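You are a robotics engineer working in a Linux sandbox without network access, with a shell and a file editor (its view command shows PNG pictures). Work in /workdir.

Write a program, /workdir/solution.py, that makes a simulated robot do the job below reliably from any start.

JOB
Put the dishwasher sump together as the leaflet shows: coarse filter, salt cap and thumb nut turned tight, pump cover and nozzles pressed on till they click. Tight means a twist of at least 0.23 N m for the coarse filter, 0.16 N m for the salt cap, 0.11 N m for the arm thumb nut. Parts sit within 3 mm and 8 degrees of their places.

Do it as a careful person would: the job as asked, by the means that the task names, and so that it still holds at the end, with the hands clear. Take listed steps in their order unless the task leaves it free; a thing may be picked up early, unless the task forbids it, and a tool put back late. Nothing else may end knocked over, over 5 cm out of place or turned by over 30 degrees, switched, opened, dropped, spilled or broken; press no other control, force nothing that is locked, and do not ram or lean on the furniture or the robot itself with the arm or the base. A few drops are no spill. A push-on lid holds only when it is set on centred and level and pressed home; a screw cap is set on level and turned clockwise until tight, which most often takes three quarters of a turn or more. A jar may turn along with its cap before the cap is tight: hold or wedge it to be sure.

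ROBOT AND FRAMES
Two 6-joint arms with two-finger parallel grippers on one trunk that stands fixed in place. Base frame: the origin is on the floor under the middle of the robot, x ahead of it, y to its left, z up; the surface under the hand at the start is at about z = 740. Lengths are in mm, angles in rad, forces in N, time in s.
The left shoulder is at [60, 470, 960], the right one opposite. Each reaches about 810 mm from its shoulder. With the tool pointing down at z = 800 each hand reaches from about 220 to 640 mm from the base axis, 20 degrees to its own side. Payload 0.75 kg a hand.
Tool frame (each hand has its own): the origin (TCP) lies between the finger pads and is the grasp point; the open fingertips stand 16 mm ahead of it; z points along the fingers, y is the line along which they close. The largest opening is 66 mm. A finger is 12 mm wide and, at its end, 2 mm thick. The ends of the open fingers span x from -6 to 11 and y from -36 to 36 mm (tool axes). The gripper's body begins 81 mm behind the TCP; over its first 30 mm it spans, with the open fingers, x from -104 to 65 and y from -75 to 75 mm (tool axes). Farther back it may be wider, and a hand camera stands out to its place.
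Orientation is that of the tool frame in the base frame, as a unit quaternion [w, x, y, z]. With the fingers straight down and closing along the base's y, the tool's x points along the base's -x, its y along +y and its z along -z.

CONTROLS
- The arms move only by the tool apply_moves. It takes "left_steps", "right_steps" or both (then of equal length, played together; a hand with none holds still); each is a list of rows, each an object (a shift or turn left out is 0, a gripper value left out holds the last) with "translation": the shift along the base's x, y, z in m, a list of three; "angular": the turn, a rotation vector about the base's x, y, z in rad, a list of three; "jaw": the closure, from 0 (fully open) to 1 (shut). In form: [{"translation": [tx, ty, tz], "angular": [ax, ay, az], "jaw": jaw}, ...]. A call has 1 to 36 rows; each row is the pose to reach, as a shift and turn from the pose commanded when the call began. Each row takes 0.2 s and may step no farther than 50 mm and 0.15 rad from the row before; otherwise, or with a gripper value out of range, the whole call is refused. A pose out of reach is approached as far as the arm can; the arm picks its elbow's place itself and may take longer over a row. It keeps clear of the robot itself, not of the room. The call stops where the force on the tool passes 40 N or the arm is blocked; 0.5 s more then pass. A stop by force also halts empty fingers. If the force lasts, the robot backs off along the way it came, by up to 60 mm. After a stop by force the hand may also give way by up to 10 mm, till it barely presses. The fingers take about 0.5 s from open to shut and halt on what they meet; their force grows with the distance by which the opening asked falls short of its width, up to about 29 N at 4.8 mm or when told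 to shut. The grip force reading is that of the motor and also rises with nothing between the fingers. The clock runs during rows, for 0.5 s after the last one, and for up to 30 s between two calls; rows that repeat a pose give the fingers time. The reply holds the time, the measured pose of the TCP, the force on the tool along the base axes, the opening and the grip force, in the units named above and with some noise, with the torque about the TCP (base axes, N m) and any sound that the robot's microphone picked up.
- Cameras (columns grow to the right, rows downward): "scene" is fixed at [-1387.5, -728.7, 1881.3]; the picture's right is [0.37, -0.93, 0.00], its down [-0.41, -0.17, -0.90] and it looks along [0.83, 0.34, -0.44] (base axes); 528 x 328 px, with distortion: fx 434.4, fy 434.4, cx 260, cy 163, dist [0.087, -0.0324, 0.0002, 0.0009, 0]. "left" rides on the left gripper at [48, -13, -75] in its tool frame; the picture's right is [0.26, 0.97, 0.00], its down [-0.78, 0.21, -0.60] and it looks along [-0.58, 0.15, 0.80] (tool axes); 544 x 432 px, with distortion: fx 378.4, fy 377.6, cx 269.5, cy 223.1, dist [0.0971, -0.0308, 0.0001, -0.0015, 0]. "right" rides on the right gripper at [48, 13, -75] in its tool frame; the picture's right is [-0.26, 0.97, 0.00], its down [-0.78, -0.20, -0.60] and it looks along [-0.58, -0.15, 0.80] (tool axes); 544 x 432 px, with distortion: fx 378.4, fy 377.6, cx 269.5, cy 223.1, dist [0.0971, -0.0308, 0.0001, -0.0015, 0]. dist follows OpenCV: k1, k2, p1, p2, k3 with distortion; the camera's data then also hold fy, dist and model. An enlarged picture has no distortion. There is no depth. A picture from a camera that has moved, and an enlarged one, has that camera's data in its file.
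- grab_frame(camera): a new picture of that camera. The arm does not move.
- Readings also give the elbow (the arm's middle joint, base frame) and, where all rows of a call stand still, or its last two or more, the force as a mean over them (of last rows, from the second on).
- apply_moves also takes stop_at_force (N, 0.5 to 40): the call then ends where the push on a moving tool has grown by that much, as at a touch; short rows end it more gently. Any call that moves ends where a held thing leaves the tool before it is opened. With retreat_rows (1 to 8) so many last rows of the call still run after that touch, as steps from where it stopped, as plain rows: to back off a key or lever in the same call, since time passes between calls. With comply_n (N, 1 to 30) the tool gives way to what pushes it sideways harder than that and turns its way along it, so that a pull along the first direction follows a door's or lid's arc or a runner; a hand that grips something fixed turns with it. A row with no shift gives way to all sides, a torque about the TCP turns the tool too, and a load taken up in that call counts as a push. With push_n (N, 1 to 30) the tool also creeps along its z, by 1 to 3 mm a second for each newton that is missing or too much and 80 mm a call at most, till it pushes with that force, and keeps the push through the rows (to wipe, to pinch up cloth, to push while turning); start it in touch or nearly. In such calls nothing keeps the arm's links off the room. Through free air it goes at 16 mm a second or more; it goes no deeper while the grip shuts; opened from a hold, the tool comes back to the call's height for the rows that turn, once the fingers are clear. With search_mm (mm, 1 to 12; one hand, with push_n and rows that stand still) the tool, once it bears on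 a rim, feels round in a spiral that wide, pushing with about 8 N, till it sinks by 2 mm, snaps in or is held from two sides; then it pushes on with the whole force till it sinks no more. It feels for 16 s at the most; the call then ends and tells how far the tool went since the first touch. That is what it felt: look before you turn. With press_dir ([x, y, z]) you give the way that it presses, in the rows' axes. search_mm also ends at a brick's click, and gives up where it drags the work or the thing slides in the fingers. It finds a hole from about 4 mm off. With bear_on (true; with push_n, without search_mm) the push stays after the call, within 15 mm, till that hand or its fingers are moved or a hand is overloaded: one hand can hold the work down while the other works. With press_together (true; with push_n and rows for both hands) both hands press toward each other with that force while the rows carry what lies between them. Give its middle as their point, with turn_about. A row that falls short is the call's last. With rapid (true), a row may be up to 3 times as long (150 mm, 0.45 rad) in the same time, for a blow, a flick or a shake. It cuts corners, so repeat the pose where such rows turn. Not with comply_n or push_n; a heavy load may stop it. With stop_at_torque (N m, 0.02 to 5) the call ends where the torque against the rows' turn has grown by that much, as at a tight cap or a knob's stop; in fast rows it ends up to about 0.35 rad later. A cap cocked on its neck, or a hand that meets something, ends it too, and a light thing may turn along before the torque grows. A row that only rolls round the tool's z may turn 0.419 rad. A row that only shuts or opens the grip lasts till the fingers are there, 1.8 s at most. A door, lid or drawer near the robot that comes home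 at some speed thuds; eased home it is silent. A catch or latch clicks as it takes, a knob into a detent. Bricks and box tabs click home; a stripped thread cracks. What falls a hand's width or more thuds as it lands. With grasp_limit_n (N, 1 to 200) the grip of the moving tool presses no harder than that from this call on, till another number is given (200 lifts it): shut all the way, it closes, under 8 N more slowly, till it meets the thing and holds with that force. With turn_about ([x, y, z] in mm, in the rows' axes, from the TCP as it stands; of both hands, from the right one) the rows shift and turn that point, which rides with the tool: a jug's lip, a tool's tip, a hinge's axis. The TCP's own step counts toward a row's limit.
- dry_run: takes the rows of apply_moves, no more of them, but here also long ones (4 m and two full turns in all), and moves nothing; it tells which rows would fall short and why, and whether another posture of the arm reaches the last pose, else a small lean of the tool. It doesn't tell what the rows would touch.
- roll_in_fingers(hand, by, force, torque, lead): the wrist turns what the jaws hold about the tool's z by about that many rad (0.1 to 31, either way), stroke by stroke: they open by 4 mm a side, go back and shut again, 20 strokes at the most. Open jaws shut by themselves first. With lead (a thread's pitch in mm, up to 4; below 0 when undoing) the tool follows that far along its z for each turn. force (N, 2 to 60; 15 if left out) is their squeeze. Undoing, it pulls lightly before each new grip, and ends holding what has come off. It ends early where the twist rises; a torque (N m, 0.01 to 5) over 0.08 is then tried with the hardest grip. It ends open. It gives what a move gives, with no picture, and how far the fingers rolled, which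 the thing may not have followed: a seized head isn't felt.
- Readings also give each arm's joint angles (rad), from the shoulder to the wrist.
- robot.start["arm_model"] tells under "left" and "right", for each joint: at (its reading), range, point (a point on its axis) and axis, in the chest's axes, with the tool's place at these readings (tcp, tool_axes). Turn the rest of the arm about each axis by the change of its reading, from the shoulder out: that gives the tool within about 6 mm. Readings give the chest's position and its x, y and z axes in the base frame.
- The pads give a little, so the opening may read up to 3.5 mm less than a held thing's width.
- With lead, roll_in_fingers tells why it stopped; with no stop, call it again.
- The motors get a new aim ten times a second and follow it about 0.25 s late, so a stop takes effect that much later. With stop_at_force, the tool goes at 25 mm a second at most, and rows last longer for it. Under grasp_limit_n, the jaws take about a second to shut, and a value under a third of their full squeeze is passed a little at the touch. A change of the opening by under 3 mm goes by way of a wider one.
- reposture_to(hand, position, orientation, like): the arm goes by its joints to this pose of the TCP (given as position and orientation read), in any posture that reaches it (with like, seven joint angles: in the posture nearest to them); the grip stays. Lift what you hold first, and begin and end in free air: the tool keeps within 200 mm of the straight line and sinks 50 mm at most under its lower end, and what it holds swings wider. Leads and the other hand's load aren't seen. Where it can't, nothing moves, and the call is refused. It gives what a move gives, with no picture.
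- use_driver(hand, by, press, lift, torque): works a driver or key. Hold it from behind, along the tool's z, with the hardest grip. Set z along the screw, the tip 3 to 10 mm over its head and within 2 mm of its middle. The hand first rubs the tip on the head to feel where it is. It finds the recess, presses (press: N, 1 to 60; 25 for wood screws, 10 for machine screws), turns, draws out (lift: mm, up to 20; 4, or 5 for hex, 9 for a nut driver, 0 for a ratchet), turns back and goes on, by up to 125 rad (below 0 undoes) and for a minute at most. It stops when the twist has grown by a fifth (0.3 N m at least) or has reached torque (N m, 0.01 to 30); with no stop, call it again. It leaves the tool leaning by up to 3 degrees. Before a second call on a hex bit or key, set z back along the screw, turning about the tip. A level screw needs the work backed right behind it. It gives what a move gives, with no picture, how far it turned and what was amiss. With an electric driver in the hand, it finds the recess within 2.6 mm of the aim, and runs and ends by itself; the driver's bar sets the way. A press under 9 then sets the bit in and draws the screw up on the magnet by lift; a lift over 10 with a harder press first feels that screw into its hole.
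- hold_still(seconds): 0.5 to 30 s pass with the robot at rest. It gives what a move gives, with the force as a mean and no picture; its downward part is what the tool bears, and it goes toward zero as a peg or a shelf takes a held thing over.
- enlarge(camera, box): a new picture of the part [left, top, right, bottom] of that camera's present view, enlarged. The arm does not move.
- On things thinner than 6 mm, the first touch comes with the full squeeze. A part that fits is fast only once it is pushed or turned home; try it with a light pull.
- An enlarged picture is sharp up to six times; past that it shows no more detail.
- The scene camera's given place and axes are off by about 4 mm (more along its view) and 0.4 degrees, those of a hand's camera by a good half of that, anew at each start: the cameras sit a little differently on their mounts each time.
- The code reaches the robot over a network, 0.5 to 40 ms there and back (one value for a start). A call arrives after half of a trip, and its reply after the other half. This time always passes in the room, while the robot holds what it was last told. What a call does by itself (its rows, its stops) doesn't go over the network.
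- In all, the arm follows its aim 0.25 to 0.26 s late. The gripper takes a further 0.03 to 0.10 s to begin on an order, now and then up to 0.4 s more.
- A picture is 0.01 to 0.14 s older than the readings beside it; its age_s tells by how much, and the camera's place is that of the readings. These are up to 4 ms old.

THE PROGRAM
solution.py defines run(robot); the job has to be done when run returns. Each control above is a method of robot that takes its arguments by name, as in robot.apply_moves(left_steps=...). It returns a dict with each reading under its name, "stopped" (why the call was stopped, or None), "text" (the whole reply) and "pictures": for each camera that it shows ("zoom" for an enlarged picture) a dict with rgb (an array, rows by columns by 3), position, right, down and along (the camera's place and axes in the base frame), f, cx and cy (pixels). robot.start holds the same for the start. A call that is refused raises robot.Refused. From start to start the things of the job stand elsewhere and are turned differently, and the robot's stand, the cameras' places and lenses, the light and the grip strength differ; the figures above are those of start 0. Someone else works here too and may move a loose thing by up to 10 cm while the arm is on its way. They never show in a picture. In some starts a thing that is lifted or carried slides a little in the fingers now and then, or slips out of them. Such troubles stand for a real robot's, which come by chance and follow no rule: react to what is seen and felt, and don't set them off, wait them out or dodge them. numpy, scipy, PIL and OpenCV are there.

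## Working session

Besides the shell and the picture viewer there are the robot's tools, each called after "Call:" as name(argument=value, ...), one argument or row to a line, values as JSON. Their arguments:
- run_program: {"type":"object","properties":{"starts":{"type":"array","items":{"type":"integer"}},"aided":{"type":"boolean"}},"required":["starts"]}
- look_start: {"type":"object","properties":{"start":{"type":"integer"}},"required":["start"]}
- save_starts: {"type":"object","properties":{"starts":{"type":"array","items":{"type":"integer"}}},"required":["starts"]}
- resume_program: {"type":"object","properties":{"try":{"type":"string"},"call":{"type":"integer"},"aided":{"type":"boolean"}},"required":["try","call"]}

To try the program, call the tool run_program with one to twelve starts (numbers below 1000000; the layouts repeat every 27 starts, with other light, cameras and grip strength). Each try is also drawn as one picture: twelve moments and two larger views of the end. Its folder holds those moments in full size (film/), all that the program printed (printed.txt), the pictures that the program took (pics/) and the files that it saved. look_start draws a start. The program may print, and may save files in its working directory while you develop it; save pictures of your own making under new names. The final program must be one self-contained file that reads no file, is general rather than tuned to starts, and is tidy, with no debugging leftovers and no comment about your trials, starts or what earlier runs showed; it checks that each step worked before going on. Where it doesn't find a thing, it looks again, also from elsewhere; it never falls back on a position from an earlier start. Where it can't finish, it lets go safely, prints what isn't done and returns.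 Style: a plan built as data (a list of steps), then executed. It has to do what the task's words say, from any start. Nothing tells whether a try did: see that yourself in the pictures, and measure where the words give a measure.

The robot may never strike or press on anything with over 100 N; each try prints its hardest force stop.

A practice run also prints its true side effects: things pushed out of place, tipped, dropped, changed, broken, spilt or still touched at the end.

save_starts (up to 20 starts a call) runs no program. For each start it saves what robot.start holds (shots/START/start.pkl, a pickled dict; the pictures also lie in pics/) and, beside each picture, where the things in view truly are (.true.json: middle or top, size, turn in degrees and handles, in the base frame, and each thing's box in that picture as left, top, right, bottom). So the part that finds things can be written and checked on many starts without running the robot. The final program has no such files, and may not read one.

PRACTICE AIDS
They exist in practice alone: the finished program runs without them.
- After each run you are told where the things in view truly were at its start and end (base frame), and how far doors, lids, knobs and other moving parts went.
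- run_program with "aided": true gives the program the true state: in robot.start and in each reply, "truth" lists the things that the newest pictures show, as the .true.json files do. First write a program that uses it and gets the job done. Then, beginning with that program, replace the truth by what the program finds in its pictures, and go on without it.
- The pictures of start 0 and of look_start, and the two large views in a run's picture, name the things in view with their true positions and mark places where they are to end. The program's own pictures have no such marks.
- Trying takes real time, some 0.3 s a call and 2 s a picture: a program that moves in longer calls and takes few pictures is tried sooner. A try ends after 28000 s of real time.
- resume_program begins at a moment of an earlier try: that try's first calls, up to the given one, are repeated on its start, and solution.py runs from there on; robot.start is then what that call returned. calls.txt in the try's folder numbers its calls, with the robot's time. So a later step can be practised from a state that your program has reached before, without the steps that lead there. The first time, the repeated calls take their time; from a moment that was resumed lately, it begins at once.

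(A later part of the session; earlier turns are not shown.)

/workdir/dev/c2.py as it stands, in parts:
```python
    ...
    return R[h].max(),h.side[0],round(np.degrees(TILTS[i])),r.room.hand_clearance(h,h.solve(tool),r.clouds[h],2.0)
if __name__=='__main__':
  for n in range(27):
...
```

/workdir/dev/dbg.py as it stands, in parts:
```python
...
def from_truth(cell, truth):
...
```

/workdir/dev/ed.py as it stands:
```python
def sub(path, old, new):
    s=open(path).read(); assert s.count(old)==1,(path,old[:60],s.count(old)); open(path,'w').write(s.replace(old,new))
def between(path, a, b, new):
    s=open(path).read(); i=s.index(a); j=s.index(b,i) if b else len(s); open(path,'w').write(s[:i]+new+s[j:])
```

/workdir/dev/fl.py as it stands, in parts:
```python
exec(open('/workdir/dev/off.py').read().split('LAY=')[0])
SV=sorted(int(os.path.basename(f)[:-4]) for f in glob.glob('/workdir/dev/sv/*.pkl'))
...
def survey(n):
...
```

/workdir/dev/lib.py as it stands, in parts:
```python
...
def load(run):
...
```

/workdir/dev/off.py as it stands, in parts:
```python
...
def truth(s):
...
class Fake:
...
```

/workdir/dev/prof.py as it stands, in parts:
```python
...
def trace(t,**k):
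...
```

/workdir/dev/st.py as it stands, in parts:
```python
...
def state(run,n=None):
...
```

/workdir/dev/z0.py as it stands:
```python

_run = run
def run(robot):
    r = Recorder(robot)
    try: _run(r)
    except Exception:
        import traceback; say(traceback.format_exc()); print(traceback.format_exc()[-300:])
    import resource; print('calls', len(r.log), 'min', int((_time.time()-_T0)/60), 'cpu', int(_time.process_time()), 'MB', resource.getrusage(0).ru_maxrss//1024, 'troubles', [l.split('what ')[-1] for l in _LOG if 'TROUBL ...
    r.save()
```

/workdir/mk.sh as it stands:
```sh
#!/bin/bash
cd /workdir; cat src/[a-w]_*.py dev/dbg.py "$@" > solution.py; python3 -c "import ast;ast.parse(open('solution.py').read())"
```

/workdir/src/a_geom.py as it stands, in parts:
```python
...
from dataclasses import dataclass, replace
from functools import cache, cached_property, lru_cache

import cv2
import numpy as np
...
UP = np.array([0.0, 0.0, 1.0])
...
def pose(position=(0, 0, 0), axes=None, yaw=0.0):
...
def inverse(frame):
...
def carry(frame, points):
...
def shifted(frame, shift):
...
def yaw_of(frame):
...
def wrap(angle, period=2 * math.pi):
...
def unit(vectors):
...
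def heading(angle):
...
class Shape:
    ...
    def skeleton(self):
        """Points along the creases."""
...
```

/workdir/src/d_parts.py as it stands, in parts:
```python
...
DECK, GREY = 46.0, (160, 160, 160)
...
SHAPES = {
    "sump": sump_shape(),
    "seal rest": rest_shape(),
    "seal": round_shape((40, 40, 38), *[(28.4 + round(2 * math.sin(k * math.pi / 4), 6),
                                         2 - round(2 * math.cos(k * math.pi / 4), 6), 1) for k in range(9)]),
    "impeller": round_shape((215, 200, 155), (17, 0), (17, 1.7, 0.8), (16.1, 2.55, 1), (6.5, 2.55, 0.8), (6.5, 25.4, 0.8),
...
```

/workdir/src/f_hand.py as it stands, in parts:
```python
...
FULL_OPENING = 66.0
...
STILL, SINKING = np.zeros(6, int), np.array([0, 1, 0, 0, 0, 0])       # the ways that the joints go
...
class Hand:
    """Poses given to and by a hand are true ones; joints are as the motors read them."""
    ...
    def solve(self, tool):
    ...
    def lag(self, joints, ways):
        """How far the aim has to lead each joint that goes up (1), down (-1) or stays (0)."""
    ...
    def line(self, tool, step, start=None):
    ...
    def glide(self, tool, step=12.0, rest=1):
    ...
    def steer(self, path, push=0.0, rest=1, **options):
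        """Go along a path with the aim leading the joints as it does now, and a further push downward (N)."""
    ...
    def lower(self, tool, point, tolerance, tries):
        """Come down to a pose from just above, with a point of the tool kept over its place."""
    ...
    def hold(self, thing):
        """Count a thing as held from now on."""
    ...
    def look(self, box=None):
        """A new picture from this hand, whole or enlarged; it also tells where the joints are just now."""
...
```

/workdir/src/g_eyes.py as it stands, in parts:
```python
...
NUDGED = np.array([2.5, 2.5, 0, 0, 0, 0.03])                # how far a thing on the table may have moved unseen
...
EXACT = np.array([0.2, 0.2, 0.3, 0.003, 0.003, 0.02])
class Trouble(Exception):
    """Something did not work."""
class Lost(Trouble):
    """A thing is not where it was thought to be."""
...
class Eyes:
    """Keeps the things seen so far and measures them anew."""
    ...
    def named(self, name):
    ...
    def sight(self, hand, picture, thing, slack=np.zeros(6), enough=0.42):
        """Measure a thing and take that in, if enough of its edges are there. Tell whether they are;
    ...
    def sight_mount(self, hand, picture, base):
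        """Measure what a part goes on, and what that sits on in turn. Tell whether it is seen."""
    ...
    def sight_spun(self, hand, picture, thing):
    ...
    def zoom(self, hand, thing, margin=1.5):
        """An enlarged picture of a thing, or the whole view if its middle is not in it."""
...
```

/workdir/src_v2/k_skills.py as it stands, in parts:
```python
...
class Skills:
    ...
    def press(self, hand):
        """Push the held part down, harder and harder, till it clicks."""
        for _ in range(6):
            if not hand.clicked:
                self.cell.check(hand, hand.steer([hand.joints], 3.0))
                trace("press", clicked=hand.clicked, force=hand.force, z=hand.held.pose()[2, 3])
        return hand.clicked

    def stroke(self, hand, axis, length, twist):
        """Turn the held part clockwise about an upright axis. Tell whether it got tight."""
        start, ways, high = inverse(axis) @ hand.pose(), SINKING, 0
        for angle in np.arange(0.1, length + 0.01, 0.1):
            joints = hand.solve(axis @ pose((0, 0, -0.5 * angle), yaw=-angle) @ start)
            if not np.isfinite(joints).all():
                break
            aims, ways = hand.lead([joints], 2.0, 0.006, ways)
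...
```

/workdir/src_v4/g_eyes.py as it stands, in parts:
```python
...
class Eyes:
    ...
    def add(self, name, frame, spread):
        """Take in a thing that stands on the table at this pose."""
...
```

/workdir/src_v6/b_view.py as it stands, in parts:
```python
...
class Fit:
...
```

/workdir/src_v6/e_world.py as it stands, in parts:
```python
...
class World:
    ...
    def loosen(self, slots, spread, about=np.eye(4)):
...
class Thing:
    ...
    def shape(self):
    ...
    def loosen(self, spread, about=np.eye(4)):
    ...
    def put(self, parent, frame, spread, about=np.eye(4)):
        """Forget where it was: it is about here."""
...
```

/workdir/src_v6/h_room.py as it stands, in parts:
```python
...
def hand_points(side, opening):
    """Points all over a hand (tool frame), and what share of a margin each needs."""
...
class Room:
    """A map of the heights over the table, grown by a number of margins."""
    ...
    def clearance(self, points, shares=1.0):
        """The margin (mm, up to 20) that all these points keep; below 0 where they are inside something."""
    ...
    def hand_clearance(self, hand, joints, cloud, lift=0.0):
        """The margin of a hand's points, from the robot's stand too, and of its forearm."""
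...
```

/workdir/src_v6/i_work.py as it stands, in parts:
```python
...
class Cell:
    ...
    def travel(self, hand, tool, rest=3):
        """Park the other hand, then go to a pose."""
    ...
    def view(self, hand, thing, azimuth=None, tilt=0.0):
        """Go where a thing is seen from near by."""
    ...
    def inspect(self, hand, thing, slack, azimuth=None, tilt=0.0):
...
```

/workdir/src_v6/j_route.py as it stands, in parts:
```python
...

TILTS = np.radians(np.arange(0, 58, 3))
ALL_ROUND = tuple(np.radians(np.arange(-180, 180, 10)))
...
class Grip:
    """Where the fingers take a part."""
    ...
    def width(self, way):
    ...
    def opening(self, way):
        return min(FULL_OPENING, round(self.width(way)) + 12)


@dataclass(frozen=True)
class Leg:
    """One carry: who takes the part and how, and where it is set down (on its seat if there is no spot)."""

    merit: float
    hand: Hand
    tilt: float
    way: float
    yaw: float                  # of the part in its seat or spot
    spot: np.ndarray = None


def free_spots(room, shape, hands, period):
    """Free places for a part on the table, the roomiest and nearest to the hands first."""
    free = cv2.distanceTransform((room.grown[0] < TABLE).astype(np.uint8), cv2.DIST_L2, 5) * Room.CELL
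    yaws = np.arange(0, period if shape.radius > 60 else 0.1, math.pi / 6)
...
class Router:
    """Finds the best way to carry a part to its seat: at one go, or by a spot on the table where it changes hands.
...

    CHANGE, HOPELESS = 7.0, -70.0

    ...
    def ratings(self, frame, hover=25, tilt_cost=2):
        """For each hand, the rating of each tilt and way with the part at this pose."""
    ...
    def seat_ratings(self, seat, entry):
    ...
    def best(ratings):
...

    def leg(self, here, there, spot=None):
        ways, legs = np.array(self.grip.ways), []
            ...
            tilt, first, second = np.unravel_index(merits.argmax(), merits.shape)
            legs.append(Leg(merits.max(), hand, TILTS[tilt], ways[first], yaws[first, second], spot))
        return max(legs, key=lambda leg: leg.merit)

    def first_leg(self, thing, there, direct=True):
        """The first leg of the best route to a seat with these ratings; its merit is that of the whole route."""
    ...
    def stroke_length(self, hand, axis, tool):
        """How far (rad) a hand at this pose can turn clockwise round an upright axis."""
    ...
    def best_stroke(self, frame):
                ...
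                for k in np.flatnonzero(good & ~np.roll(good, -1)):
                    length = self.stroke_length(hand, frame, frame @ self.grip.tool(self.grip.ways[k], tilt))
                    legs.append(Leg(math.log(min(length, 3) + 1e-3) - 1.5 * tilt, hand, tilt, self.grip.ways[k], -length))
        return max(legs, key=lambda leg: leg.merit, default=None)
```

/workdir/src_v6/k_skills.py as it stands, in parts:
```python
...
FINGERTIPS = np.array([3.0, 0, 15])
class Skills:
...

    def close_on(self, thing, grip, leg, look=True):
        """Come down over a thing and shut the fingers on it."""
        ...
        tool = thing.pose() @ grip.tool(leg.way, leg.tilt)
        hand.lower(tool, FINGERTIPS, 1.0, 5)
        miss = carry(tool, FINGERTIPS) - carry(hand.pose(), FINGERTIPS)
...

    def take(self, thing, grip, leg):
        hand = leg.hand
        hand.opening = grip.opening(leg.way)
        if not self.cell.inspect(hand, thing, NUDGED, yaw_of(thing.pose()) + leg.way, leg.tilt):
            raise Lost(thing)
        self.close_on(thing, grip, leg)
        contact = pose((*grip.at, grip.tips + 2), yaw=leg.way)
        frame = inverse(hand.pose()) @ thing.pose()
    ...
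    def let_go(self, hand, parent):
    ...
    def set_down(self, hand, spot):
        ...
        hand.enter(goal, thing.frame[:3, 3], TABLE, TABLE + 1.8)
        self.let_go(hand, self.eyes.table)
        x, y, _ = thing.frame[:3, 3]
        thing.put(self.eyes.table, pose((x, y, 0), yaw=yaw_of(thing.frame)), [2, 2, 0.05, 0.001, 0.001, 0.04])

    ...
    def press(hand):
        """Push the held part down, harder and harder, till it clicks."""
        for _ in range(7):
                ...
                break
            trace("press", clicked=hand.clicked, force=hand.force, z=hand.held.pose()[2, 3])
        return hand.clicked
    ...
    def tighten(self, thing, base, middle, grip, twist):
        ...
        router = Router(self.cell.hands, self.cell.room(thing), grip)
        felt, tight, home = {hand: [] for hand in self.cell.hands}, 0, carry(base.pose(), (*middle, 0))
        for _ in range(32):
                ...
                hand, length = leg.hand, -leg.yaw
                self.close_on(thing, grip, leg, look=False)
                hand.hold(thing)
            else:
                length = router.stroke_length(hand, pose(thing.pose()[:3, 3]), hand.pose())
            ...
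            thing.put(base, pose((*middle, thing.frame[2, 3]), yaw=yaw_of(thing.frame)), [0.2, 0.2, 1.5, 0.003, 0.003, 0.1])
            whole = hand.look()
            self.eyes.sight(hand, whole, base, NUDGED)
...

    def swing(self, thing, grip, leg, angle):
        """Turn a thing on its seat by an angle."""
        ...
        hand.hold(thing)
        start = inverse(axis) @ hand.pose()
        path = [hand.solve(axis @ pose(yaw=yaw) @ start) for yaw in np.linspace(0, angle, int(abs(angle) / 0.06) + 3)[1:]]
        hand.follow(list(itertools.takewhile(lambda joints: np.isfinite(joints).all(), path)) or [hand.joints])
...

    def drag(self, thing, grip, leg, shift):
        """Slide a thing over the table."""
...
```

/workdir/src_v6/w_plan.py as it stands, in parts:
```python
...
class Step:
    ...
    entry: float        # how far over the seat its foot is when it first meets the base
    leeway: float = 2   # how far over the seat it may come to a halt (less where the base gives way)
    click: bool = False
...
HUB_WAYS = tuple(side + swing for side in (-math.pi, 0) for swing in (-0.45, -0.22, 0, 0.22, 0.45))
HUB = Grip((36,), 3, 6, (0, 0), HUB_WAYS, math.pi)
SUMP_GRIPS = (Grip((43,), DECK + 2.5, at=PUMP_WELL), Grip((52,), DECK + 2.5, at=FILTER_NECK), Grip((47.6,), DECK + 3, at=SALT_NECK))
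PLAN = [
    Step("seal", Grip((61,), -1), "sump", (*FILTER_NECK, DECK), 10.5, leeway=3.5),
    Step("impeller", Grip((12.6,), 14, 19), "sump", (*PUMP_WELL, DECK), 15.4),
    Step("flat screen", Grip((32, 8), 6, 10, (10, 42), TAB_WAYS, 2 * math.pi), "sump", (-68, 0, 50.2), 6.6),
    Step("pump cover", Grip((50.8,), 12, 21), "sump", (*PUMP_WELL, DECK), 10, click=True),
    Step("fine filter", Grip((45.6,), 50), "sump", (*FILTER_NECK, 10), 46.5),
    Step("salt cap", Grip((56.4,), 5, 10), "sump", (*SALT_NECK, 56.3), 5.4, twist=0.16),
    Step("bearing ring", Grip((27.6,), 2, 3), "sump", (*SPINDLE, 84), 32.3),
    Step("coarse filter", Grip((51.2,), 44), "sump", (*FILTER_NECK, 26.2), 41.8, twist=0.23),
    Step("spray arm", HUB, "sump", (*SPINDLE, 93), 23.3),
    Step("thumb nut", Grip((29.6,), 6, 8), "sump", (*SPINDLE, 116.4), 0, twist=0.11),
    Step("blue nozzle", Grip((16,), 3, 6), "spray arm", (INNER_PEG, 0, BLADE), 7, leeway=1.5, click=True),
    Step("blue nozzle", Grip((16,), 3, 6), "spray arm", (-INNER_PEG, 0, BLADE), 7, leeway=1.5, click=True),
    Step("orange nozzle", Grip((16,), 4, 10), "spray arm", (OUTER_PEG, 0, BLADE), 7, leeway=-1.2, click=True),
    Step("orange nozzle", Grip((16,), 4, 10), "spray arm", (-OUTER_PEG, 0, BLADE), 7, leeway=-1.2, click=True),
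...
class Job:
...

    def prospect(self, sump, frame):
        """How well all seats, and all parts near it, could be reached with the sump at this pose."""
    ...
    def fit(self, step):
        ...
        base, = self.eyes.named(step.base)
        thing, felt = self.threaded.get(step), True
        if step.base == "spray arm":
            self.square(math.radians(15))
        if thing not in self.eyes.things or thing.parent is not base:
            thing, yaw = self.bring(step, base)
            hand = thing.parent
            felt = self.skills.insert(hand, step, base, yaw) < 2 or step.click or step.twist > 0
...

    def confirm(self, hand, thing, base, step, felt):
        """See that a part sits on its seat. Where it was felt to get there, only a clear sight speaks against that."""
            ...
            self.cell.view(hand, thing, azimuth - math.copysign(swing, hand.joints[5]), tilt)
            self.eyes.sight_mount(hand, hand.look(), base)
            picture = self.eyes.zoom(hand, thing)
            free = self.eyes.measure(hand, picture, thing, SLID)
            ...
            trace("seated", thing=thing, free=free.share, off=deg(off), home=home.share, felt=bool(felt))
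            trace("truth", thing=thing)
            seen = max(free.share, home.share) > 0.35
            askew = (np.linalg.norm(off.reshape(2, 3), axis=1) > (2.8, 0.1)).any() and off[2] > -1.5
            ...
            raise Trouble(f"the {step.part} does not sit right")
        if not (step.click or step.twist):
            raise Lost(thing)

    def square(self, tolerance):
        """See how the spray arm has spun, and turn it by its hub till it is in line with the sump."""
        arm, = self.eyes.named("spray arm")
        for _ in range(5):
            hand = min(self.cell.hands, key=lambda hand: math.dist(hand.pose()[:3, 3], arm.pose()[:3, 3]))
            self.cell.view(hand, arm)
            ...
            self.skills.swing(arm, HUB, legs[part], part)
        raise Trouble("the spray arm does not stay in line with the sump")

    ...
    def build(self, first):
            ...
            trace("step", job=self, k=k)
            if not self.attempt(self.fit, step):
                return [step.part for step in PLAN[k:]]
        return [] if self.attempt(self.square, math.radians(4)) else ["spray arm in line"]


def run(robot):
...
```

```bash
cd /workdir && cat > /tmp/e2.py <<'E'
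exec(open('/workdir/dev/ed.py').read())
G,D,F,Y,K,W,I,R=('src/'+n for n in ('a_geom.py','d_parts.py','f_hand.py','g_eyes.py','k_skills.py','w_plan.py','i_work.py','j_route.py'))
sub(R,'''    hand: Hand
    tilt: float
    way: float
    yaw: float                  # of the part in its seat or spot
    spot: np.ndarray = None
''','''    hand: Hand
    grip: Grip
    tilt: float
    way: float
    yaw: float                  # of the part in its seat or spot
    spot: np.ndarray = None

    def tool(self, thing):
        return thing.pose() @ self.grip.tool(self.way, self.tilt)
''')
sub(R,'''        return min(FULL_OPENING, round(self.width(way)) + 12)
''','''        return min(FULL_OPENING, round(self.width(way)) + 12)

    @property
    def high(self):
        return replace(self, tips=max(self.tips, self.highest))
''')
sub(R,'Leg(merits.max(), hand, TILTS[tilt]','Leg(merits.max(), hand, self.grip, TILTS[tilt]')
sub(R,'''                    length = self.stroke_length(hand, frame, frame @ self.grip.tool(self.grip.ways[k], tilt))
                    legs.append(Leg(math.log(min(length, 3) + 1e-3) - 1.5 * tilt, hand, tilt, self.grip.ways[k], -length))''',
'''                    way = self.grip.ways[k]
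                    length = self.stroke_length(hand, frame, frame @ self.grip.tool(way, tilt))
                    legs.append(Leg(math.log(min(length, 3) + 1e-3) - 1.5 * tilt, hand, self.grip, tilt, way, -length))''')
sub(R,'''    def leg(self, here''','''    def ease(self, frame):
        """How well a part at this pose can be taken."""
        return self.best(self.ratings(frame))

    def leg(self, here''')
sub(R,'CHANGE, HOPELESS = 7.0, -70.0','CHANGE = 7.0')
sub(R,'TILTS = np.radians','EASY, HARD, HOPELESS = -16.0, -28.0, -100.0       # merits\nTILTS = np.radians')

between(K,'    def close_on','        hand.lower(tool, FINGERTIPS','''    def close_on(self, thing, leg, look=True):
        """Come down over a thing and shut the fingers on it."""
        hand, grip = leg.hand, leg.grip
        hand.opening = grip.opening(leg.way)
        hover = min(45, max(14, thing.shape.skeleton[:, 2].max() - grip.tips + 7))
        self.cell.travel(hand, shifted(leg.tool(thing), hover * UP), rest=1)
        if look and not self.eyes.sight(hand, self.eyes.zoom(hand, thing), thing, NUDGED, 0.3):
            raise Lost(thing)
        tool = leg.tool(thing)
''')
sub(K,'''    def take(self, thing, grip, leg):
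        hand = leg.hand
''','''    def take(self, thing, leg):
        hand, grip = leg.hand, leg.grip
''')
sub(K,'''        self.close_on(thing, grip, leg)
''','''        self.close_on(thing, leg)
''')
sub(K,'''                self.eyes.sight_mount(hand, hand.look(), base)
''','''                if self.eyes.sight_mount(hand, hand.look(), base) is False:
                    raise Lost(base)
''')
between(K,'        """Push the held part down','            trace("press"','''        """Push the held part down, harder and harder, till it clicks or slides off."""
        lowest = hand.held.pose()[2, 3] - 7
        for _ in range(4):
            if hand.clicked or hand.held.pose()[2, 3] < lowest or hand.steer([hand.joints], 3.0):
                break
''')
between(K,'        felt, tight, home =','            hand = thing.parent','''        felt, home = {hand: [] for hand in self.cell.hands}, carry(base.pose(), (*middle, 0))
        tight = unseen = 0
        for _ in range(32):
''')
sub(K,'''                self.close_on(thing, grip, leg, look=False)
                hand.hold(thing)
            else:''','''                self.close_on(thing, leg, look=False)
                hand.hold(thing)
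            else:''')
between(K,'            whole = hand.look()','            trace("truth", thing=thing)\n            if tight == 2','''            base.loosen(NUDGED / 3, pose((*middle, 0)))
            whole = hand.look()
            unseen = 0 if self.eyes.sight(hand, whole, base, NUDGED) else unseen + 1
            self.eyes.sight(hand, whole, thing)
            if unseen > 4 or unseen and tight:
                unseen = 0
                if self.cell.inspect(hand, base, 2 * NUDGED) is False:
                    raise Lost(base)
''')
between(K,'    def swing','        start = inverse(axis) @ hand.pose()\n        path','''    def swing(self, thing, leg, goal):
        """Turn a thing on its seat till it has that yaw there, or the opposite one."""
        hand, base, seat = leg.hand, thing.parent, thing.frame
        self.close_on(thing, leg, look=False)
        self.eyes.sight_spun(hand, hand.look(), thing)
        axis, angle = pose(thing.pose()[:3, 3]), wrap(goal - yaw_of(thing.frame), math.pi)
        hand.hold(thing)
''')
between(K,'    def drag','        self.let_go(hand, self.eyes.table)\n        x, y, _ = thing.frame[:3, 3]\n        thing.put(self.eyes.table, pose((x, y, 0), yaw=yaw_of(thing.frame)), [4','''    def drag(self, thing, leg, shift):
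        """Slide a thing over the table. It sticks and slips, so the pull is raised by small steps."""
        hand, grip = leg.hand, leg.grip
        self.close_on(thing, leg, look=False)
        hand.hold(thing)
        goal = shifted(hand.pose(), shift)
        stopped = hand.glide(goal, 4)
        for _ in range(9):
            miss = (goal[:3, 3] - hand.pose()[:3, 3]) * (1, 1, 0)
            trace("drag", miss=miss, F=hand.force, lag=np.degrees(hand.aim - hand.joints))
            if stopped or miss @ unit(shift) < 5:
                break
            stopped = hand.steer(hand.line(shifted(hand.pose(), 4 * unit(miss)), 2))
''')

sub(W,'    leeway: float = 2 ','    leeway: float = 4 ')
sub(W,'HUB = Grip((36,)','HUB = Grip((37.4,)')
sub(W,'leeway=3.5','leeway=5.5')
sub(W,'(-68, 0, 50.2), 6.6)','(-68, 0, 50.2), 6.6, leeway=2)')
sub(W,'DECK), 10, click=True','DECK), 10, leeway=2, click=True')
sub(W,'5.4, twist','5.4, leeway=2, twist');sub(W,'41.8, twist','41.8, leeway=2, twist');sub(W,'116.4), 0, twist','116.4), 0, leeway=2, twist')
s=open(W).read().replace('BLADE), 7, leeway=1.5','BLADE), 6.5, leeway=1.2').replace('BLADE), 7, leeway=-1.2','BLADE), 6.5, leeway=-1.5');open(W,'w').write(s)
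between(W,'    def prospect','    def confirm','''    def router(self, grip, *without):
        return Router(self.cell.hands, self.cell.room(*without), grip)

    def parts(self):
        """The loose parts, each with a step that uses it."""
        return {thing: step for step in PLAN for thing in self.loose(step.part)}

    def prospect(self, sump, frame):
        """How well all seats and all parts could be reached with the sump at this pose."""
        parts, merits = self.parts(), []
        room = Room(self.cell.fixed, [(sump.shape, frame)])
        for step, seat in self.seats(frame).items():
            router = Router(self.cell.hands, room, step.grip)
            merits.append(router.best(router.seat_ratings(seat, step.entry)))
        merits += [Router(self.cell.hands, room, step.grip.high).ease(thing.pose()) for thing, step in parts.items()]
        return np.clip(np.subtract(merits, EASY), HOPELESS, 0).sum()

    def draw_near(self):
        """Pull the sump a little nearer where it, or a part behind it, is hard to reach."""
        sump, = self.eyes.named("sump")
        start, room = sump.pose(), self.cell.room(sump)
        rim = sump.shape.skeleton[abs(sump.shape.skeleton[:, 2] - DECK) < 0.1] * (1, 1, 0) + 3 * UP
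        now, gains = self.prospect(sump, start), []
        for angle in np.radians([180, 150, 210, 120, 240, 90, 270]) if now < -12 else ():
            free = list(itertools.takewhile(lambda shift: room.clearance(carry(shifted(start, shift), rim)) > 6,
                                            np.outer(np.arange(7, 38, 5), heading(angle))))
            gains += [(self.prospect(sump, shifted(start, shift)) - now, shift) for shift in free[:1:-2]]
        gain, shift = max(gains, key=lambda option: option[0] - 0.1 * np.linalg.norm(option[1]), default=(0, None))
        trace("prospect", now=now, gain=gain, shift=shift)
        if gain > 8:
            legs = []
            for router in map(self.router, SUMP_GRIPS):
                leg = router.leg(router.ratings(start), router.ratings(shifted(start, shift)))
                lever = abs(np.cross(start[:3, :2] @ leg.grip.at, unit(shift))[2])
                legs.append(replace(leg, merit=leg.merit - 0.15 * lever))
            self.skills.drag(sump, max(legs, key=MERIT), shift)

    def fetch(self):
        """Bring to the front the parts that would be hard to take once the sump is built up."""
        sump, = self.eyes.named("sump")
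        built = [(sump.shape, sump.pose())]
        for step, seat in self.seats(sump.pose()).items():
            later = Router(self.cell.hands, Room(self.cell.fixed, built), step.grip)
            for thing in self.loose(step.part) if len(built) > 1 else ():
                if later.ease(thing.pose()) < EASY:
                    self.attempt(self.set_aside, thing, step, tries=3)
            built.append((SHAPES[step.part], seat))

    def route(self, thing, step, seat, direct=True):
        """The first leg of a part's best route. Where it is only carried to a spot, a higher grip may serve."""
        router = self.router(step.grip, thing)
        there = router.seat_ratings(seat, step.entry)
        legs = [router.first_leg(thing, there, direct)]
        if legs[0].merit < HARD:
            leg = self.router(step.grip.high, thing).first_leg(thing, there, direct=False)
            legs.append(replace(leg, merit=leg.merit - 3))
        return max(legs, key=MERIT)

    def make_room(self, thing, step):
        """Set aside the loose part that most hinders the taking of a thing. Tell whether there was one."""
        def ease(*without):
            return self.router(step.grip.high, thing, *without).ease(thing.pose())

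        parts, now = self.parts(), ease()
        near = [other for other in parts if 0 < math.dist(other.pose()[:3, 3], thing.pose()[:3, 3]) < 230]
        if now > HARD or ease(*near) < now + 10:
            return False
        other = max(near, key=lambda other: ease(other) - ease(*(third for third in near if third is not other)))
        trace("room", thing=thing, other=other, now=now)
        self.set_aside(other, parts[other], clear=False)
        return True

    def set_aside(self, thing, step, clear=True):
        """Carry a loose part to a free spot."""
        for _ in range(2 * clear):
            if not self.make_room(thing, step):
                break
        sump, = self.eyes.named("sump")
        self.move(thing, self.route(thing, step, self.seats(sump.pose())[step], direct=False))

    def move(self, thing, leg):
        """Take a part, and set it down if the leg ends on a spot."""
        trace("route", thing=thing, leg=leg)
        if leg.merit < HOPELESS:
            raise Trouble(f"no hand can bring the {thing.name} to its place")
        self.skills.take(thing, leg)
        if leg.spot is not None:
            self.skills.set_down(leg.hand, leg.spot @ pose(yaw=leg.yaw))

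    def bring(self, step, base):
        """Take the step's part, by way of the table if need be. Tell the part and how it is to be turned on its seat."""
        if not self.loose(step.part):
            self.finder.seek(next(thing for thing in self.finder.all if thing.name == step.part and thing not in self.eyes.things))
        for _ in range(5):
            legs = {thing: self.route(thing, step, base.pose() @ pose(step.seat)) for thing in self.loose(step.part)}
            thing, leg = max(legs.items(), key=lambda option: option[1].merit)
            if leg.merit > HARD or not self.make_room(thing, step):
                self.move(thing, leg)
                if leg.spot is None:
                    return thing, leg.yaw
        raise Trouble(f"no hand can bring the {step.part} to its place")

    def fit(self, step):
        """Set the step's part on its seat, make it fast and check that."""
        base, = self.eyes.named(step.base)
        thing, felt = self.threaded.get(step), True
        if step.base == "spray arm":
            self.square(math.radians(15))
        if thing not in self.eyes.things or thing.parent is not base:
            thing, yaw = self.bring(step, base)
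            hand = thing.parent
            felt = self.skills.insert(hand, step, base, yaw) < 2 or step.twist > 0
        if step.twist:
            self.threaded[step] = thing
            hand = self.skills.tighten(thing, base, step.seat[:2], step.grip, step.twist)
        elif step.click:
            self.fitted[step] = thing
            self.skills.let_go(hand, base)
            return thing.put(base, pose(step.seat), EXACT)
        else:
            self.skills.let_go(hand, base)
        self.confirm(hand, thing, base, step, felt)
        self.fitted[step] = thing

''')
sub(W,'''            self.eyes.sight_mount(hand, hand.look(), base)
            picture''','''            if self.eyes.sight(hand, hand.look(), base, NUDGED) is False:
                raise Lost(base)
            picture''')
sub(W,'if not (step.click or step.twist):','if not step.twist:')
between(W,'        for _ in range(5):\n            hand = min(self.cell.hands','        raise Trouble("the spray arm does not stay','''        for _ in range(6):
            self.find_arm(arm)
            angle = -wrap(yaw_of(arm.frame), math.pi)
            trace("square", angle=math.degrees(angle)); trace("truth", thing=arm)
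            if abs(angle) < tolerance:
                return
            router = self.router(replace(HUB, period=2 * math.pi), arm, *self.eyes.named("thumb nut"))
            here = router.ratings(arm.pose())
            legs = {part: router.leg(here, router.ratings(arm.pose() @ pose(yaw=part))) for part in (angle, angle / 2)}
            part = max(legs, key=lambda part: legs[part].merit + 20 * part / angle)
            trace("swing", thing=arm, leg=legs[part])
            self.skills.swing(arm, legs[part], yaw_of(arm.frame) + part)
''')
sub(W,'''    def square(self, tolerance):
        """See how the spray arm has spun, and turn it by its hub till it is in line with the sump."""''','''    def find_arm(self, arm):
        """See how the spray arm has spun on the sump, from another side if need be."""
        for hand in sorted(self.cell.hands, key=lambda hand: math.dist(hand.pose()[:3, 3], arm.pose()[:3, 3])):
            self.cell.view(hand, arm)
            picture = hand.look()
            if self.eyes.sight(hand, picture, arm.parent, NUDGED) and self.eyes.sight_spun(hand, picture, arm):
                return
        raise Lost(arm.parent)

    def square(self, tolerance):
        """Turn the spray arm by its hub till it is in line with the sump."""''')
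sub(W,'''            if not self.attempt(self.fit, step):
                return [step.part for step in PLAN[k:]]
''','''            if not self.attempt(self.fit, step):
                return [step.part for step in PLAN[k:]]
            for hand in self.cell.hands:
                hand.shunned.clear()
''')
sub(W,'''        thing, felt = self.threaded.get(step), True
''','''        thing, felt = self.threaded.get(step), True
        if step in self.fitted:
            return
''')
sub(W,'''            return thing.put(base, pose(step.seat), EXACT)
''','''            thing.put(base, pose(step.seat), EXACT)
            return
''')
sub(R,'''def free_spots''','''MERIT = attrgetter("merit")


def free_spots''')
s=open(R).read().replace('key=lambda leg: leg.merit','key=MERIT');open(R,'w').write(s)
sub(G,'from functools import cache, cached_property, lru_cache\n','from functools import cache, cached_property, lru_cache\nfrom operator import attrgetter\n')
E
python3 /tmp/e2.py && cat dev/off.py | head -20; grep -n "HOPELESS\|behind" src/*.py | cut -c1-140; python3 -m pyflakes --version
```

```text
# offline route check over layouts
exec(open('/workdir/dev/lib.py').read())
_t=trace;exec(open('/workdir/dev/dbg.py').read().split('class _P')[0]);trace=_t
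def truth(s):
    th={}
    for c in ['scene','left','right']:
        for t in json.load(open(f'/workdir/shots/{s}/pics/000_{c}.true.json'))['things']:th[(t['name'],tuple(t['centre']))]=t
    return list(th.values())
class Fake:
    def __init__(s,n): s.start=pickle.load(open(f'/workdir/shots/{n}/start.pkl','rb'))
    def reposture_to(s,**k): return s.start
def make(n):
    c=Cell(Fake(n));from_truth(c,truth(n));return c
LAY=pickle.load(open('/workdir/dev/layouts.pkl','rb'));truth=lambda s:LAY[s%27]
def best_pick(c,t,grip):
    r=Router(c,t,grip);R=r.ratings(t.pose(),25,0);h=max(R,key=lambda h:R[h].max());i,j=np.unravel_index(R[h].argmax(),R[h].shape)
    if not np.isfinite(R[h].max()):return -999,h.side[0],0,-99
    tool=t.pose()@grip.tool(grip.ways[j],TILTS[i])
    return R[h].max(),h.side[0],round(np.degrees(TILTS[i])),r.room.hand_clearance(h,h.solve(tool),r.clouds[h],2.0)
src/f_hand.py:181:            trace("enter", over=height - level, behind=height - due, force=self.force, miss=(carry(tool, point) - carry(se
src/f_hand.py:194:            behind = asked - (carry(first, point)[2] - height)
src/f_hand.py:195:            trace("sink", over=height - floor, behind=behind, force=self.force, aside=(carry(self.pose(), point) - carry(f
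src/f_hand.py:196:            if height <= floor or behind > patience or self.clicked:
src/f_hand.py:198:            asked += np.clip(height - floor - behind, 3.5, 14)
src/g_eyes.py:42:        """The fingers and the things that may hide a shape or lie behind it, with their poses in the camera."""
src/g_eyes.py:128:        """The dark fingers against what lies behind them tell how the camera sits on its mount."""
src/j_route.py:4:EASY, HARD, HOPELESS = -16.0, -28.0, -100.0       # merits
src/w_plan.py:73:        return np.clip(np.subtract(merits, EASY), HOPELESS, 0).sum()
src/w_plan.py:76:        """Pull the sump a little nearer where it, or a part behind it, is hard to reach."""
src/w_plan.py:141:        if leg.merit < HOPELESS:
python3.13: No module named pyflakes
```

```bash
cd /workdir && python3 - <<'E'
exec(open('/workdir/dev/ed.py').read())
W='src/w_plan.py'
between(W,'        built = [(sump.shape','            built.append','''        built = [(sump.shape, sump.pose())]
        bare = Room(self.cell.fixed, built)
        for step, seat in self.seats(sump.pose()).items():
            routers = [Router(self.cell.hands, room, step.grip) for room in (bare, Room(self.cell.fixed, built))]
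            for thing in self.loose(step.part):
                now, later = (router.ease(thing.pose()) for router in routers)
                if later < min(EASY, now - 3):
                    self.attempt(self.set_aside, thing, step, tries=3)
''')
E
cat > dev/dry.py <<'E'
exec(open('/workdir/dev/off.py').read().split('def best_pick')[0])
Fake.Refused=type('R',(Exception,),{})
def dry(n):
    out=[];t0=time.process_time()
    def trace_(tag,**k):
        if tag=='prospect':out.append(f"P{k['now']:.0f}+{k['gain']:.0f}{'' if k['shift'] is None or k['gain']<=8 else k['shift'][:2].round()}")
        if tag=='route' and (k['leg'].merit<-24 or k['leg'].spot is not None):out.append(f"{k['thing'].name[:3]}{k['leg'].merit:.0f}{'' if k['leg'].spot is None else '>'}")
        if tag=='room':out.append(f"ROOM({k['thing'].name[:3]}:{k['other'].name[:3]})")
        if tag=='TROUBLE':out.append('!!'+k['what'][-60:])
    globals()['trace']=trace_
    job=Job(Fake(n));from_truth(job.cell,truth(n));S=job.skills;table=job.eyes.table
    def take(thing,leg):S.thing=thing
    def set_down(hand,spot):S.thing.frame=inverse(table.frame)@spot
    def drag(thing,leg,shift):thing.frame=shifted(thing.frame,shift);out.append(f'drag{leg.merit:.0f}')
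    S.take,S.set_down,S.drag=take,set_down,drag
    job.draw_near();job.fetch();out.append('|')
    for step in PLAN:
        base,=job.eyes.named(step.base)
        try:thing,yaw=job.bring(step,base)
        except Trouble as e:out.append('FAIL '+str(e));break
        thing.put(base,pose(step.seat,yaw=yaw),EXACT);job.fitted[step]=thing
    return f"{n} {time.process_time()-t0:.0f}s "+' '.join(out)
if __name__=='__main__':
    from multiprocessing import Pool
    with Pool(os.cpu_count()) as p:
        for l in p.map(dry,[int(a) for a in sys.argv[1:]] or range(27),1):print(l)
E
nproc; time OMP_NUM_THREADS=1 OPENBLAS_NUM_THREADS=1 python3 dev/dry.py
```

```text
2
Still running in the background as job /tmp/bash_jobs.1000/9db8cbbe03a7 (pid 10962).
```

```bash
cat /tmp/bash_jobs.1000/9db8cbbe03a7/stdout | cut -c1-200; tail -25 /tmp/bash_jobs.1000/9db8cbbe03a7/stderr | cut -c1-200
```

```text
2
    stopped = hand.follow([*up, *down, goal], rest)
  File "/workdir/src/f_hand.py", line 130, in follow
    stopped = self.play(aims + aims[-1:] * rest)
  File "/workdir/src/f_hand.py", line 95, in play
    self.note(self.robot.apply_moves(**{self.side + "_steps": steps}, **options))
              ^^^^^^^^^^^^^^^^^^^^^^
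AttributeError: 'Fake' object has no attribute 'apply_moves'
"""

The above exception was the direct cause of the following exception:

Traceback (most recent call last):
  File "/workdir/dev/dry.py", line 26, in <module>
    for l in p.map(dry,[int(a) for a in sys.argv[1:]] or range(27),1):print(l)
             ~~~~~^^^^^^^^^^^^^^^^^^^^^^^^^^^^^^^^^^^^^^^^^^^^^^^^^^^
AttributeError: 'Fake' object has no attribute 'apply_moves'

real	10m9.020s
user	19m15.251s
sys	0m3.216s
```

```bash
cd /workdir && sed -i 's/except Trouble as e:out/except Exception as e:out/; s/for l in p.map(dry,\(.*\),1):print(l)/for l in p.imap(dry,\1,1):print(l,flush=True)/' dev/dry.py && time OMP_NUM_THREADS=1 OPENBLAS_NUM_THREADS=1 timeout 500 python3 dev/dry.py 15 20 25 0 2 10 2>&1 | cut -c1-300
```

```text
15 124s P-72+72[-15.   8.] drag-5 | fla-24> spr-38>
20 76s P-131+117[-32.  18.] drag-10 | fla-42> fla-28 spr-27 blu-32
25 99s P-124+110[-27.   0.] drag-5 blu-31> ora-49> | coa-9>
0 59s P-28+28[ 0. 37.] drag-2 | imp-24> pum-12> bea-15> coa-10> FAIL 'Fake' object has no attribute 'apply_moves'
2 75s P-15+1 | imp-47>
10 26s P0+0 ora-26> | fla-22>
real	4m11.176s
user	7m38.455s
sys	0m1.069s
```

```bash
cd /workdir && cat > /tmp/d2.py <<'E'
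exec(open('/workdir/dev/st.py').read())
import re
def trace(tag,**k):
    if tag=='route':l=k['leg'];print('route',k['thing'].name,round(l.merit),l.hand.side,np.degrees([l.tilt,l.way]),l.grip.tips,None if l.spot is None else l.spot[:2,3])
    if tag=='room':print('room',k['thing'].name,k['other'].name,k['now'])
for run,pat,nth in (('034_start128','impeller',0),('034_start133','orange nozzle',1),('034_start123','orange nozzle',1)):
    T=open(f'/workdir/runs/{run}/trace.txt').read();n=int(re.findall(r'\[(\d+)\] KEEP '+pat,T)[nth]);job,k=state(run,n)
    job.fitted={PLAN[i]:t for i,t in enumerate(job.fitted.values())}
    print(run,[(t.name,t.pose()[:2,3].round()) for t in job.parts()][:14]);S=job.skills;table=job.eyes.table
    def take(thing,leg):S.thing=thing
    def set_down(hand,spot):S.thing.frame=inverse(table.frame)@spot
    S.take,S.set_down=take,set_down
    try:job.bring(PLAN[k],job.eyes.named(PLAN[k].base)[0])
    except Trouble as e:print(e)
E
python3 /tmp/d2.py 2>&1 | sed 's/array//g' | cut -c1-500; python3 -c "
import pickle;print([(t['name'][:8],t['centre'][:2]) for t in pickle.load(open('/workdir/dev/layouts.pkl','rb'))[20]][:18])"
```

```text
034_start128 [('impeller', ([ 741., -359.])), ('flat screen', ([661., 149.])), ('pump cover', ([ 547., -289.])), ('fine filter', ([389., 201.])), ('salt cap', ([ 424., -299.])), ('bearing ring', ([ 680., -225.])), ('coarse filter', ([ 673., -325.])), ('spray arm', ([414., -56.])), ('thumb nut', ([349., -59.])), ('blue nozzle', ([461., -37.])), ('blue nozzle', ([ 506., -133.])), ('orange nozzle', ([489., 103.])), ('orange nozzle', ([ 519., -205.]))]
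room impeller coarse filter -100.07178194718865
route coarse filter -28 right [  27. -120.] 44 [355.   0.]
route impeller -47 right [ 57. -30.] 14 [ 340. -135.]
route impeller -8 right [  21. -160.] 14 None
034_start133 [('orange nozzle', ([660.,  23.]))]
Traceback (most recent call last):
  File "/tmp/d2.py", line 13, in <module>
    try:job.bring(PLAN[k],job.eyes.named(PLAN[k].base)[0])
        ~~~~~~~~~^^^^^^^^^^^^^^^^^^^^^^^^^^^^^^^^^^^^^^^^^
  File "/workdir/src/w_plan.py", line 156, in bring
    if leg.merit > HARD or not self.make_room(thing, step):
                               ~~~~~~~~~~~~~~^^^^^^^^^^^^^
  File "/workdir/src/w_plan.py", line 127, in make_room
    other = max(near, key=lambda other: ease(other) - ease(*(third for third in near if third is not other)))
ValueError: max() iterable argument is empty
[('dishwash', [636.0, -64.0]), ('sump sea', [468.0, 166.0]), ('flat scr', [657.0, 152.0]), ('fine fil', [385.0, 204.0]), ('pump imp', [739.0, -356.0]), ('bearing ', [677.0, -222.0]), ('spray ar', [410.0, -55.0]), ('coarse f', [671.0, -322.0]), ('pump cov', [544.0, -286.0]), ('salt cap', [422.0, -297.0]), ('arm thum', [345.0, -58.0]), ('blue noz', [503.0, -131.0]), ('orange n', [485.0, 106.0]), ('blue noz', [457.0, -35.0]), ('orange n', [516.0, -203.0]), ('outlet p', [410.0, 305.0]), ('seal res', [468.0, 166.0])]
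```

```bash
cd /workdir && sed -i 's/if now > HARD or ease(\*near) < now + 10:/if now > HARD or ease(*near) <= now + 10:/' src/w_plan.py && cat > /tmp/d3.py <<'E'
exec(open('/workdir/dev/st.py').read())
import re
run='034_start133';T=open(f'/workdir/runs/{run}/trace.txt').read();n=int(re.findall(r'\[(\d+)\] KEEP orange',T)[1]);job,k=state(run,n)
job.fitted={PLAN[i]:t for i,t in enumerate(job.fitted.values())}
t,=job.parts();print(t.pose()[:3,3],[(h.arm.shoulder,np.degrees(h.errors)) for h in job.cell.hands])
h=job.cell.hands[0];way=math.atan2(*(t.pose()[:3,3]-h.arm.shoulder)[1::-1])-yaw_of(t.pose())
for tilt in (42,48,51,54,57,60,63,66):
    tool=t.pose()@PLAN[k].grip.high.tool(way,math.radians(tilt));j=h.solve(tool);print(tilt,j,h.solve(shifted(tool,25*UP)),np.isfinite(j).all() and Room(job.cell.fixed,[]).hand_clearance(h,j,hand_points('left',28),2))
E
python3 /tmp/d3.py; for s in runs/034*; do python3 -c "
import pickle,sys,numpy as np;s=pickle.load(open('$s/log.pkl','rb'))[0][2];print('${s: -3}',np.round(np.add(s['chest position'],s['arm_model']['left']['point'][1])),end=' ')"; done
```

```text
[659.71  22.95 739.48] [(array([ 60., 470., 960.]), array([-0.13,  0.17, -0.08,  1.13, -0.06,  2.34])), (array([  60., -470.,  960.]), array([ 0.27, -0.01,  0.26,  0.14, -1.46, -0.16]))]
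42 [nan nan nan nan nan nan] [nan nan nan nan nan nan] False
48 [-0.64  1.29  0.57 -0.02  0.44 -0.04] [-0.64  1.23  0.61 -0.02  0.47 -0.04] 20.0
51 [-0.64  1.25  0.67 -0.02  0.32 -0.04] [-0.64  1.19  0.71 -0.02  0.35 -0.04] 20.0
54 [-0.64  1.23  0.75 -0.02  0.22 -0.04] [-0.64  1.17  0.78 -0.02  0.24 -0.04] 20.0
57 [-0.64  1.22  0.81 -0.02  0.12 -0.04] [-0.64  1.16  0.85 -0.02  0.14 -0.04] 20.0
60 [-0.64  1.21  0.86 -0.02  0.02 -0.04] [-0.64  1.15  0.9  -0.02  0.05 -0.04] 11.0
63 [-0.64  1.21  0.9   3.12  0.07 -3.18] [-0.64  1.15  0.94  3.12  0.05 -3.18] 1.0
66 [-0.64  1.21  0.93  3.12  0.16 -3.18] [-0.64  1.15  0.97  3.12  0.13 -3.18] -5.301965859514098
108 [ 60. 470. 960.] 109 [ 60. 470. 960.] 110 [ 60. 470. 960.] 111 [ 60. 470. 960.] 112 [ 60. 470. 960.] 114 [ 60. 470. 960.] 118 [ 60. 470. 960.] 119 [ 60. 470. 960.] 121 [ 60. 470. 960.] 123 [ 60. 470. 960.] 128 [ 60. 470. 960.] 133 [ 60. 470. 960.] 
```

```bash
cd /workdir && ls /tmp/k*.pkl | tr '\n' ' '; cat > /tmp/f1.py <<'E'
exec(open('/workdir/dev/fl.py').read())
for n in SV[::3]:
    c,views,T=survey(n);f=Finder(c,['sump']);f.calibrate(views);f.balance(views);ch=Chart(views,gains=f.gains);row=[]
    for name in ('spray arm','impeller'):
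        m=ch.matches(name)[:5];row.append([f"{s:.2f}{'*' if name in T and math.dist(F[:2,3],T[name][0][:2,3])<12 else ''}" for s,F in m][:3])
    print(n,row,flush=True)
E
time python3 /tmp/f1.py
```

```text
/tmp/k1.pkl /tmp/k10.pkl /tmp/k12.pkl /tmp/k20.pkl /tmp/k22.pkl /tmp/k3.pkl /tmp/k31.pkl /tmp/k39.pkl /tmp/k4.pkl /tmp/k7.pkl /tmp/k9.pkl 1 [['0.72*', '0.39', '0.37'], ['0.51*', '0.27', '0.12']]
7 [['0.65*', '0.44', '0.41'], ['0.40*', '0.25', '0.19']]
12 [['0.68*', '0.43', '0.41'], ['0.41*', '0.26', '0.14']]
31 [['0.69*', '0.43', '0.43'], ['0.40*', '0.23', '0.16']]
real	2m29.776s
user	2m28.457s
sys	0m3.065s
```

```bash
cd /workdir && cat > dev/mock.py <<'E'
# control-flow smoke test: perfect arms, no pictures
exec(open('/workdir/dev/off.py').read().split('def best_pick')[0])
import random
Fake.Refused=type('R',(Exception,),{})
def trace(tag,**k):
    if tag=='TROUBLE':print('!!',k['what'])
    if tag in('step','room','swing','prospect'):print(tag,k.get('k',''),end='; ',flush=True)
def deg(t):return t
job=Job(Fake(int(sys.argv[1])));from_truth(job.cell,truth(int(sys.argv[1])));W={}
def play(s,aims,openings=None,**o):
    s.aim=aims[-1];s.joints=s.aim-s.lag(s.aim,SINKING);s.torque=np.array([0,0,random.choice([0,1,1,1])*1.0])*s.spin;
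    if openings is not None:s.opening=openings[-1]
    s.width=s.opening or W['w']
    if s.held and (s.held.name=='pump cover' or 'nozzle' in s.held.name) and W.get('press'):s.clicked=True
Hand.play=play;Hand.spin=0;Hand.reset=lambda s:None;Hand.look=lambda s,box=None:s.whole
_c=Skills.close_on
def close_on(s,thing,leg,look=True):W['w']=leg.grip.width(leg.way)-.8;W['press']=False;_c(s,thing,leg,look)
Skills.close_on=close_on
_p=Skills.press
def press(hand):W['press']=True;return _p(hand)
Skills.press=staticmethod(press)
_s=Skills.stroke
def stroke(*a):_s(*a);return random.random()<.6
Skills.stroke=staticmethod(stroke)
def measure(s,hand,p,thing,slack=None):return Fit(s.world.between(hand.camera,thing)[0],np.eye(6),np.zeros(6),.9,random.choice([200]))
Eyes.measure=measure
job.attempt(job.draw_near);job.fetch();print(job.build(0))
arm,=job.eyes.named('spray arm');arm.frame=arm.frame@pose(yaw=.5);job.square(.07);job.attempt(job.withdraw)
E
time python3 dev/mock.py 3 2>&1 | tail -20 | cut -c1-400; sed -n '/def fit(/,/def find_arm/p' src/w_plan.py
```

```text
prospect ; step 0; step 1; step 2; step 3; step 4; step 5; step 6; step 7; step 8; step 9; step 10; step 11; step 12; step 13; []
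swing ; swing ; 
    def fit(self, step):
        """Set the step's part on its seat, make it fast and check that."""
        base, = self.eyes.named(step.base)
        thing, felt = self.threaded.get(step), True
        if step in self.fitted:
            return
        if step.base == "spray arm":
            self.square(math.radians(15))
        if thing not in self.eyes.things or thing.parent is not base:
            thing, yaw = self.bring(step, base)
            hand = thing.parent
            felt = self.skills.insert(hand, step, base, yaw) < 2 or step.twist > 0
        if step.twist:
            self.threaded[step] = thing
            hand = self.skills.tighten(thing, base, step.seat[:2], step.grip, step.twist)
        elif step.click:
            self.fitted[step] = thing
            self.skills.let_go(hand, base)
            thing.put(base, pose(step.seat), EXACT)
            return
        else:
            self.skills.let_go(hand, base)
        self.confirm(hand, thing, base, step, felt)
        self.fitted[step] = thing

    def confirm(self, hand, thing, base, step, felt):
        """See that a part sits on its seat. Where it was felt to get there, only a clear sight speaks against that."""
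        azimuth, tilt = yaw_of(hand.pose()) + math.pi, math.acos(min(1.0, -hand.pose()[2, 2]))
        for swing in (0, 0.9):
            self.cell.view(hand, thing, azimuth - math.copysign(swing, hand.joints[5]), tilt)
            if self.eyes.sight(hand, hand.look(), base, NUDGED) is False:
                raise Lost(base)
            picture = self.eyes.zoom(hand, thing)
            free = self.eyes.measure(hand, picture, thing, SLID)
            found = inverse(base.pose()) @ hand.camera.pose() @ free.frame
            seat = pose((*step.seat[:2], thing.frame[2, 3] if step.twist else step.seat[2]), yaw=yaw_of(found))
            thing.put(base, seat, EXACT)
            home = self.eyes.measure(hand, picture, thing, SLID / 4)
            off = twist_of(inverse(seat) @ found)
            trace("seated", thing=thing, free=free.share, off=deg(off), home=home.share, felt=bool(felt))
            trace("truth", thing=thing)
            seen = max(free.share, home.share) > 0.35
            askew = (np.linalg.norm(off.reshape(2, 3), axis=1) > (2.8, 0.1)).any() and off[2] > -1.5
            if seen and not (askew and (not felt or free.share > max(0.8, home.share + 0.2))):
                return
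        if seen:
            thing.put(base, found, SLID)
            raise Trouble(f"the {step.part} does not sit right")
        if not step.twist:
            raise Lost(thing)

    def find_arm(self, arm):
real	0m38.209s
user	0m42.622s
sys	0m0.776s
```

```bash
cd /workdir && ./mk.sh dev/z0.py
```

```text
(no output)
```

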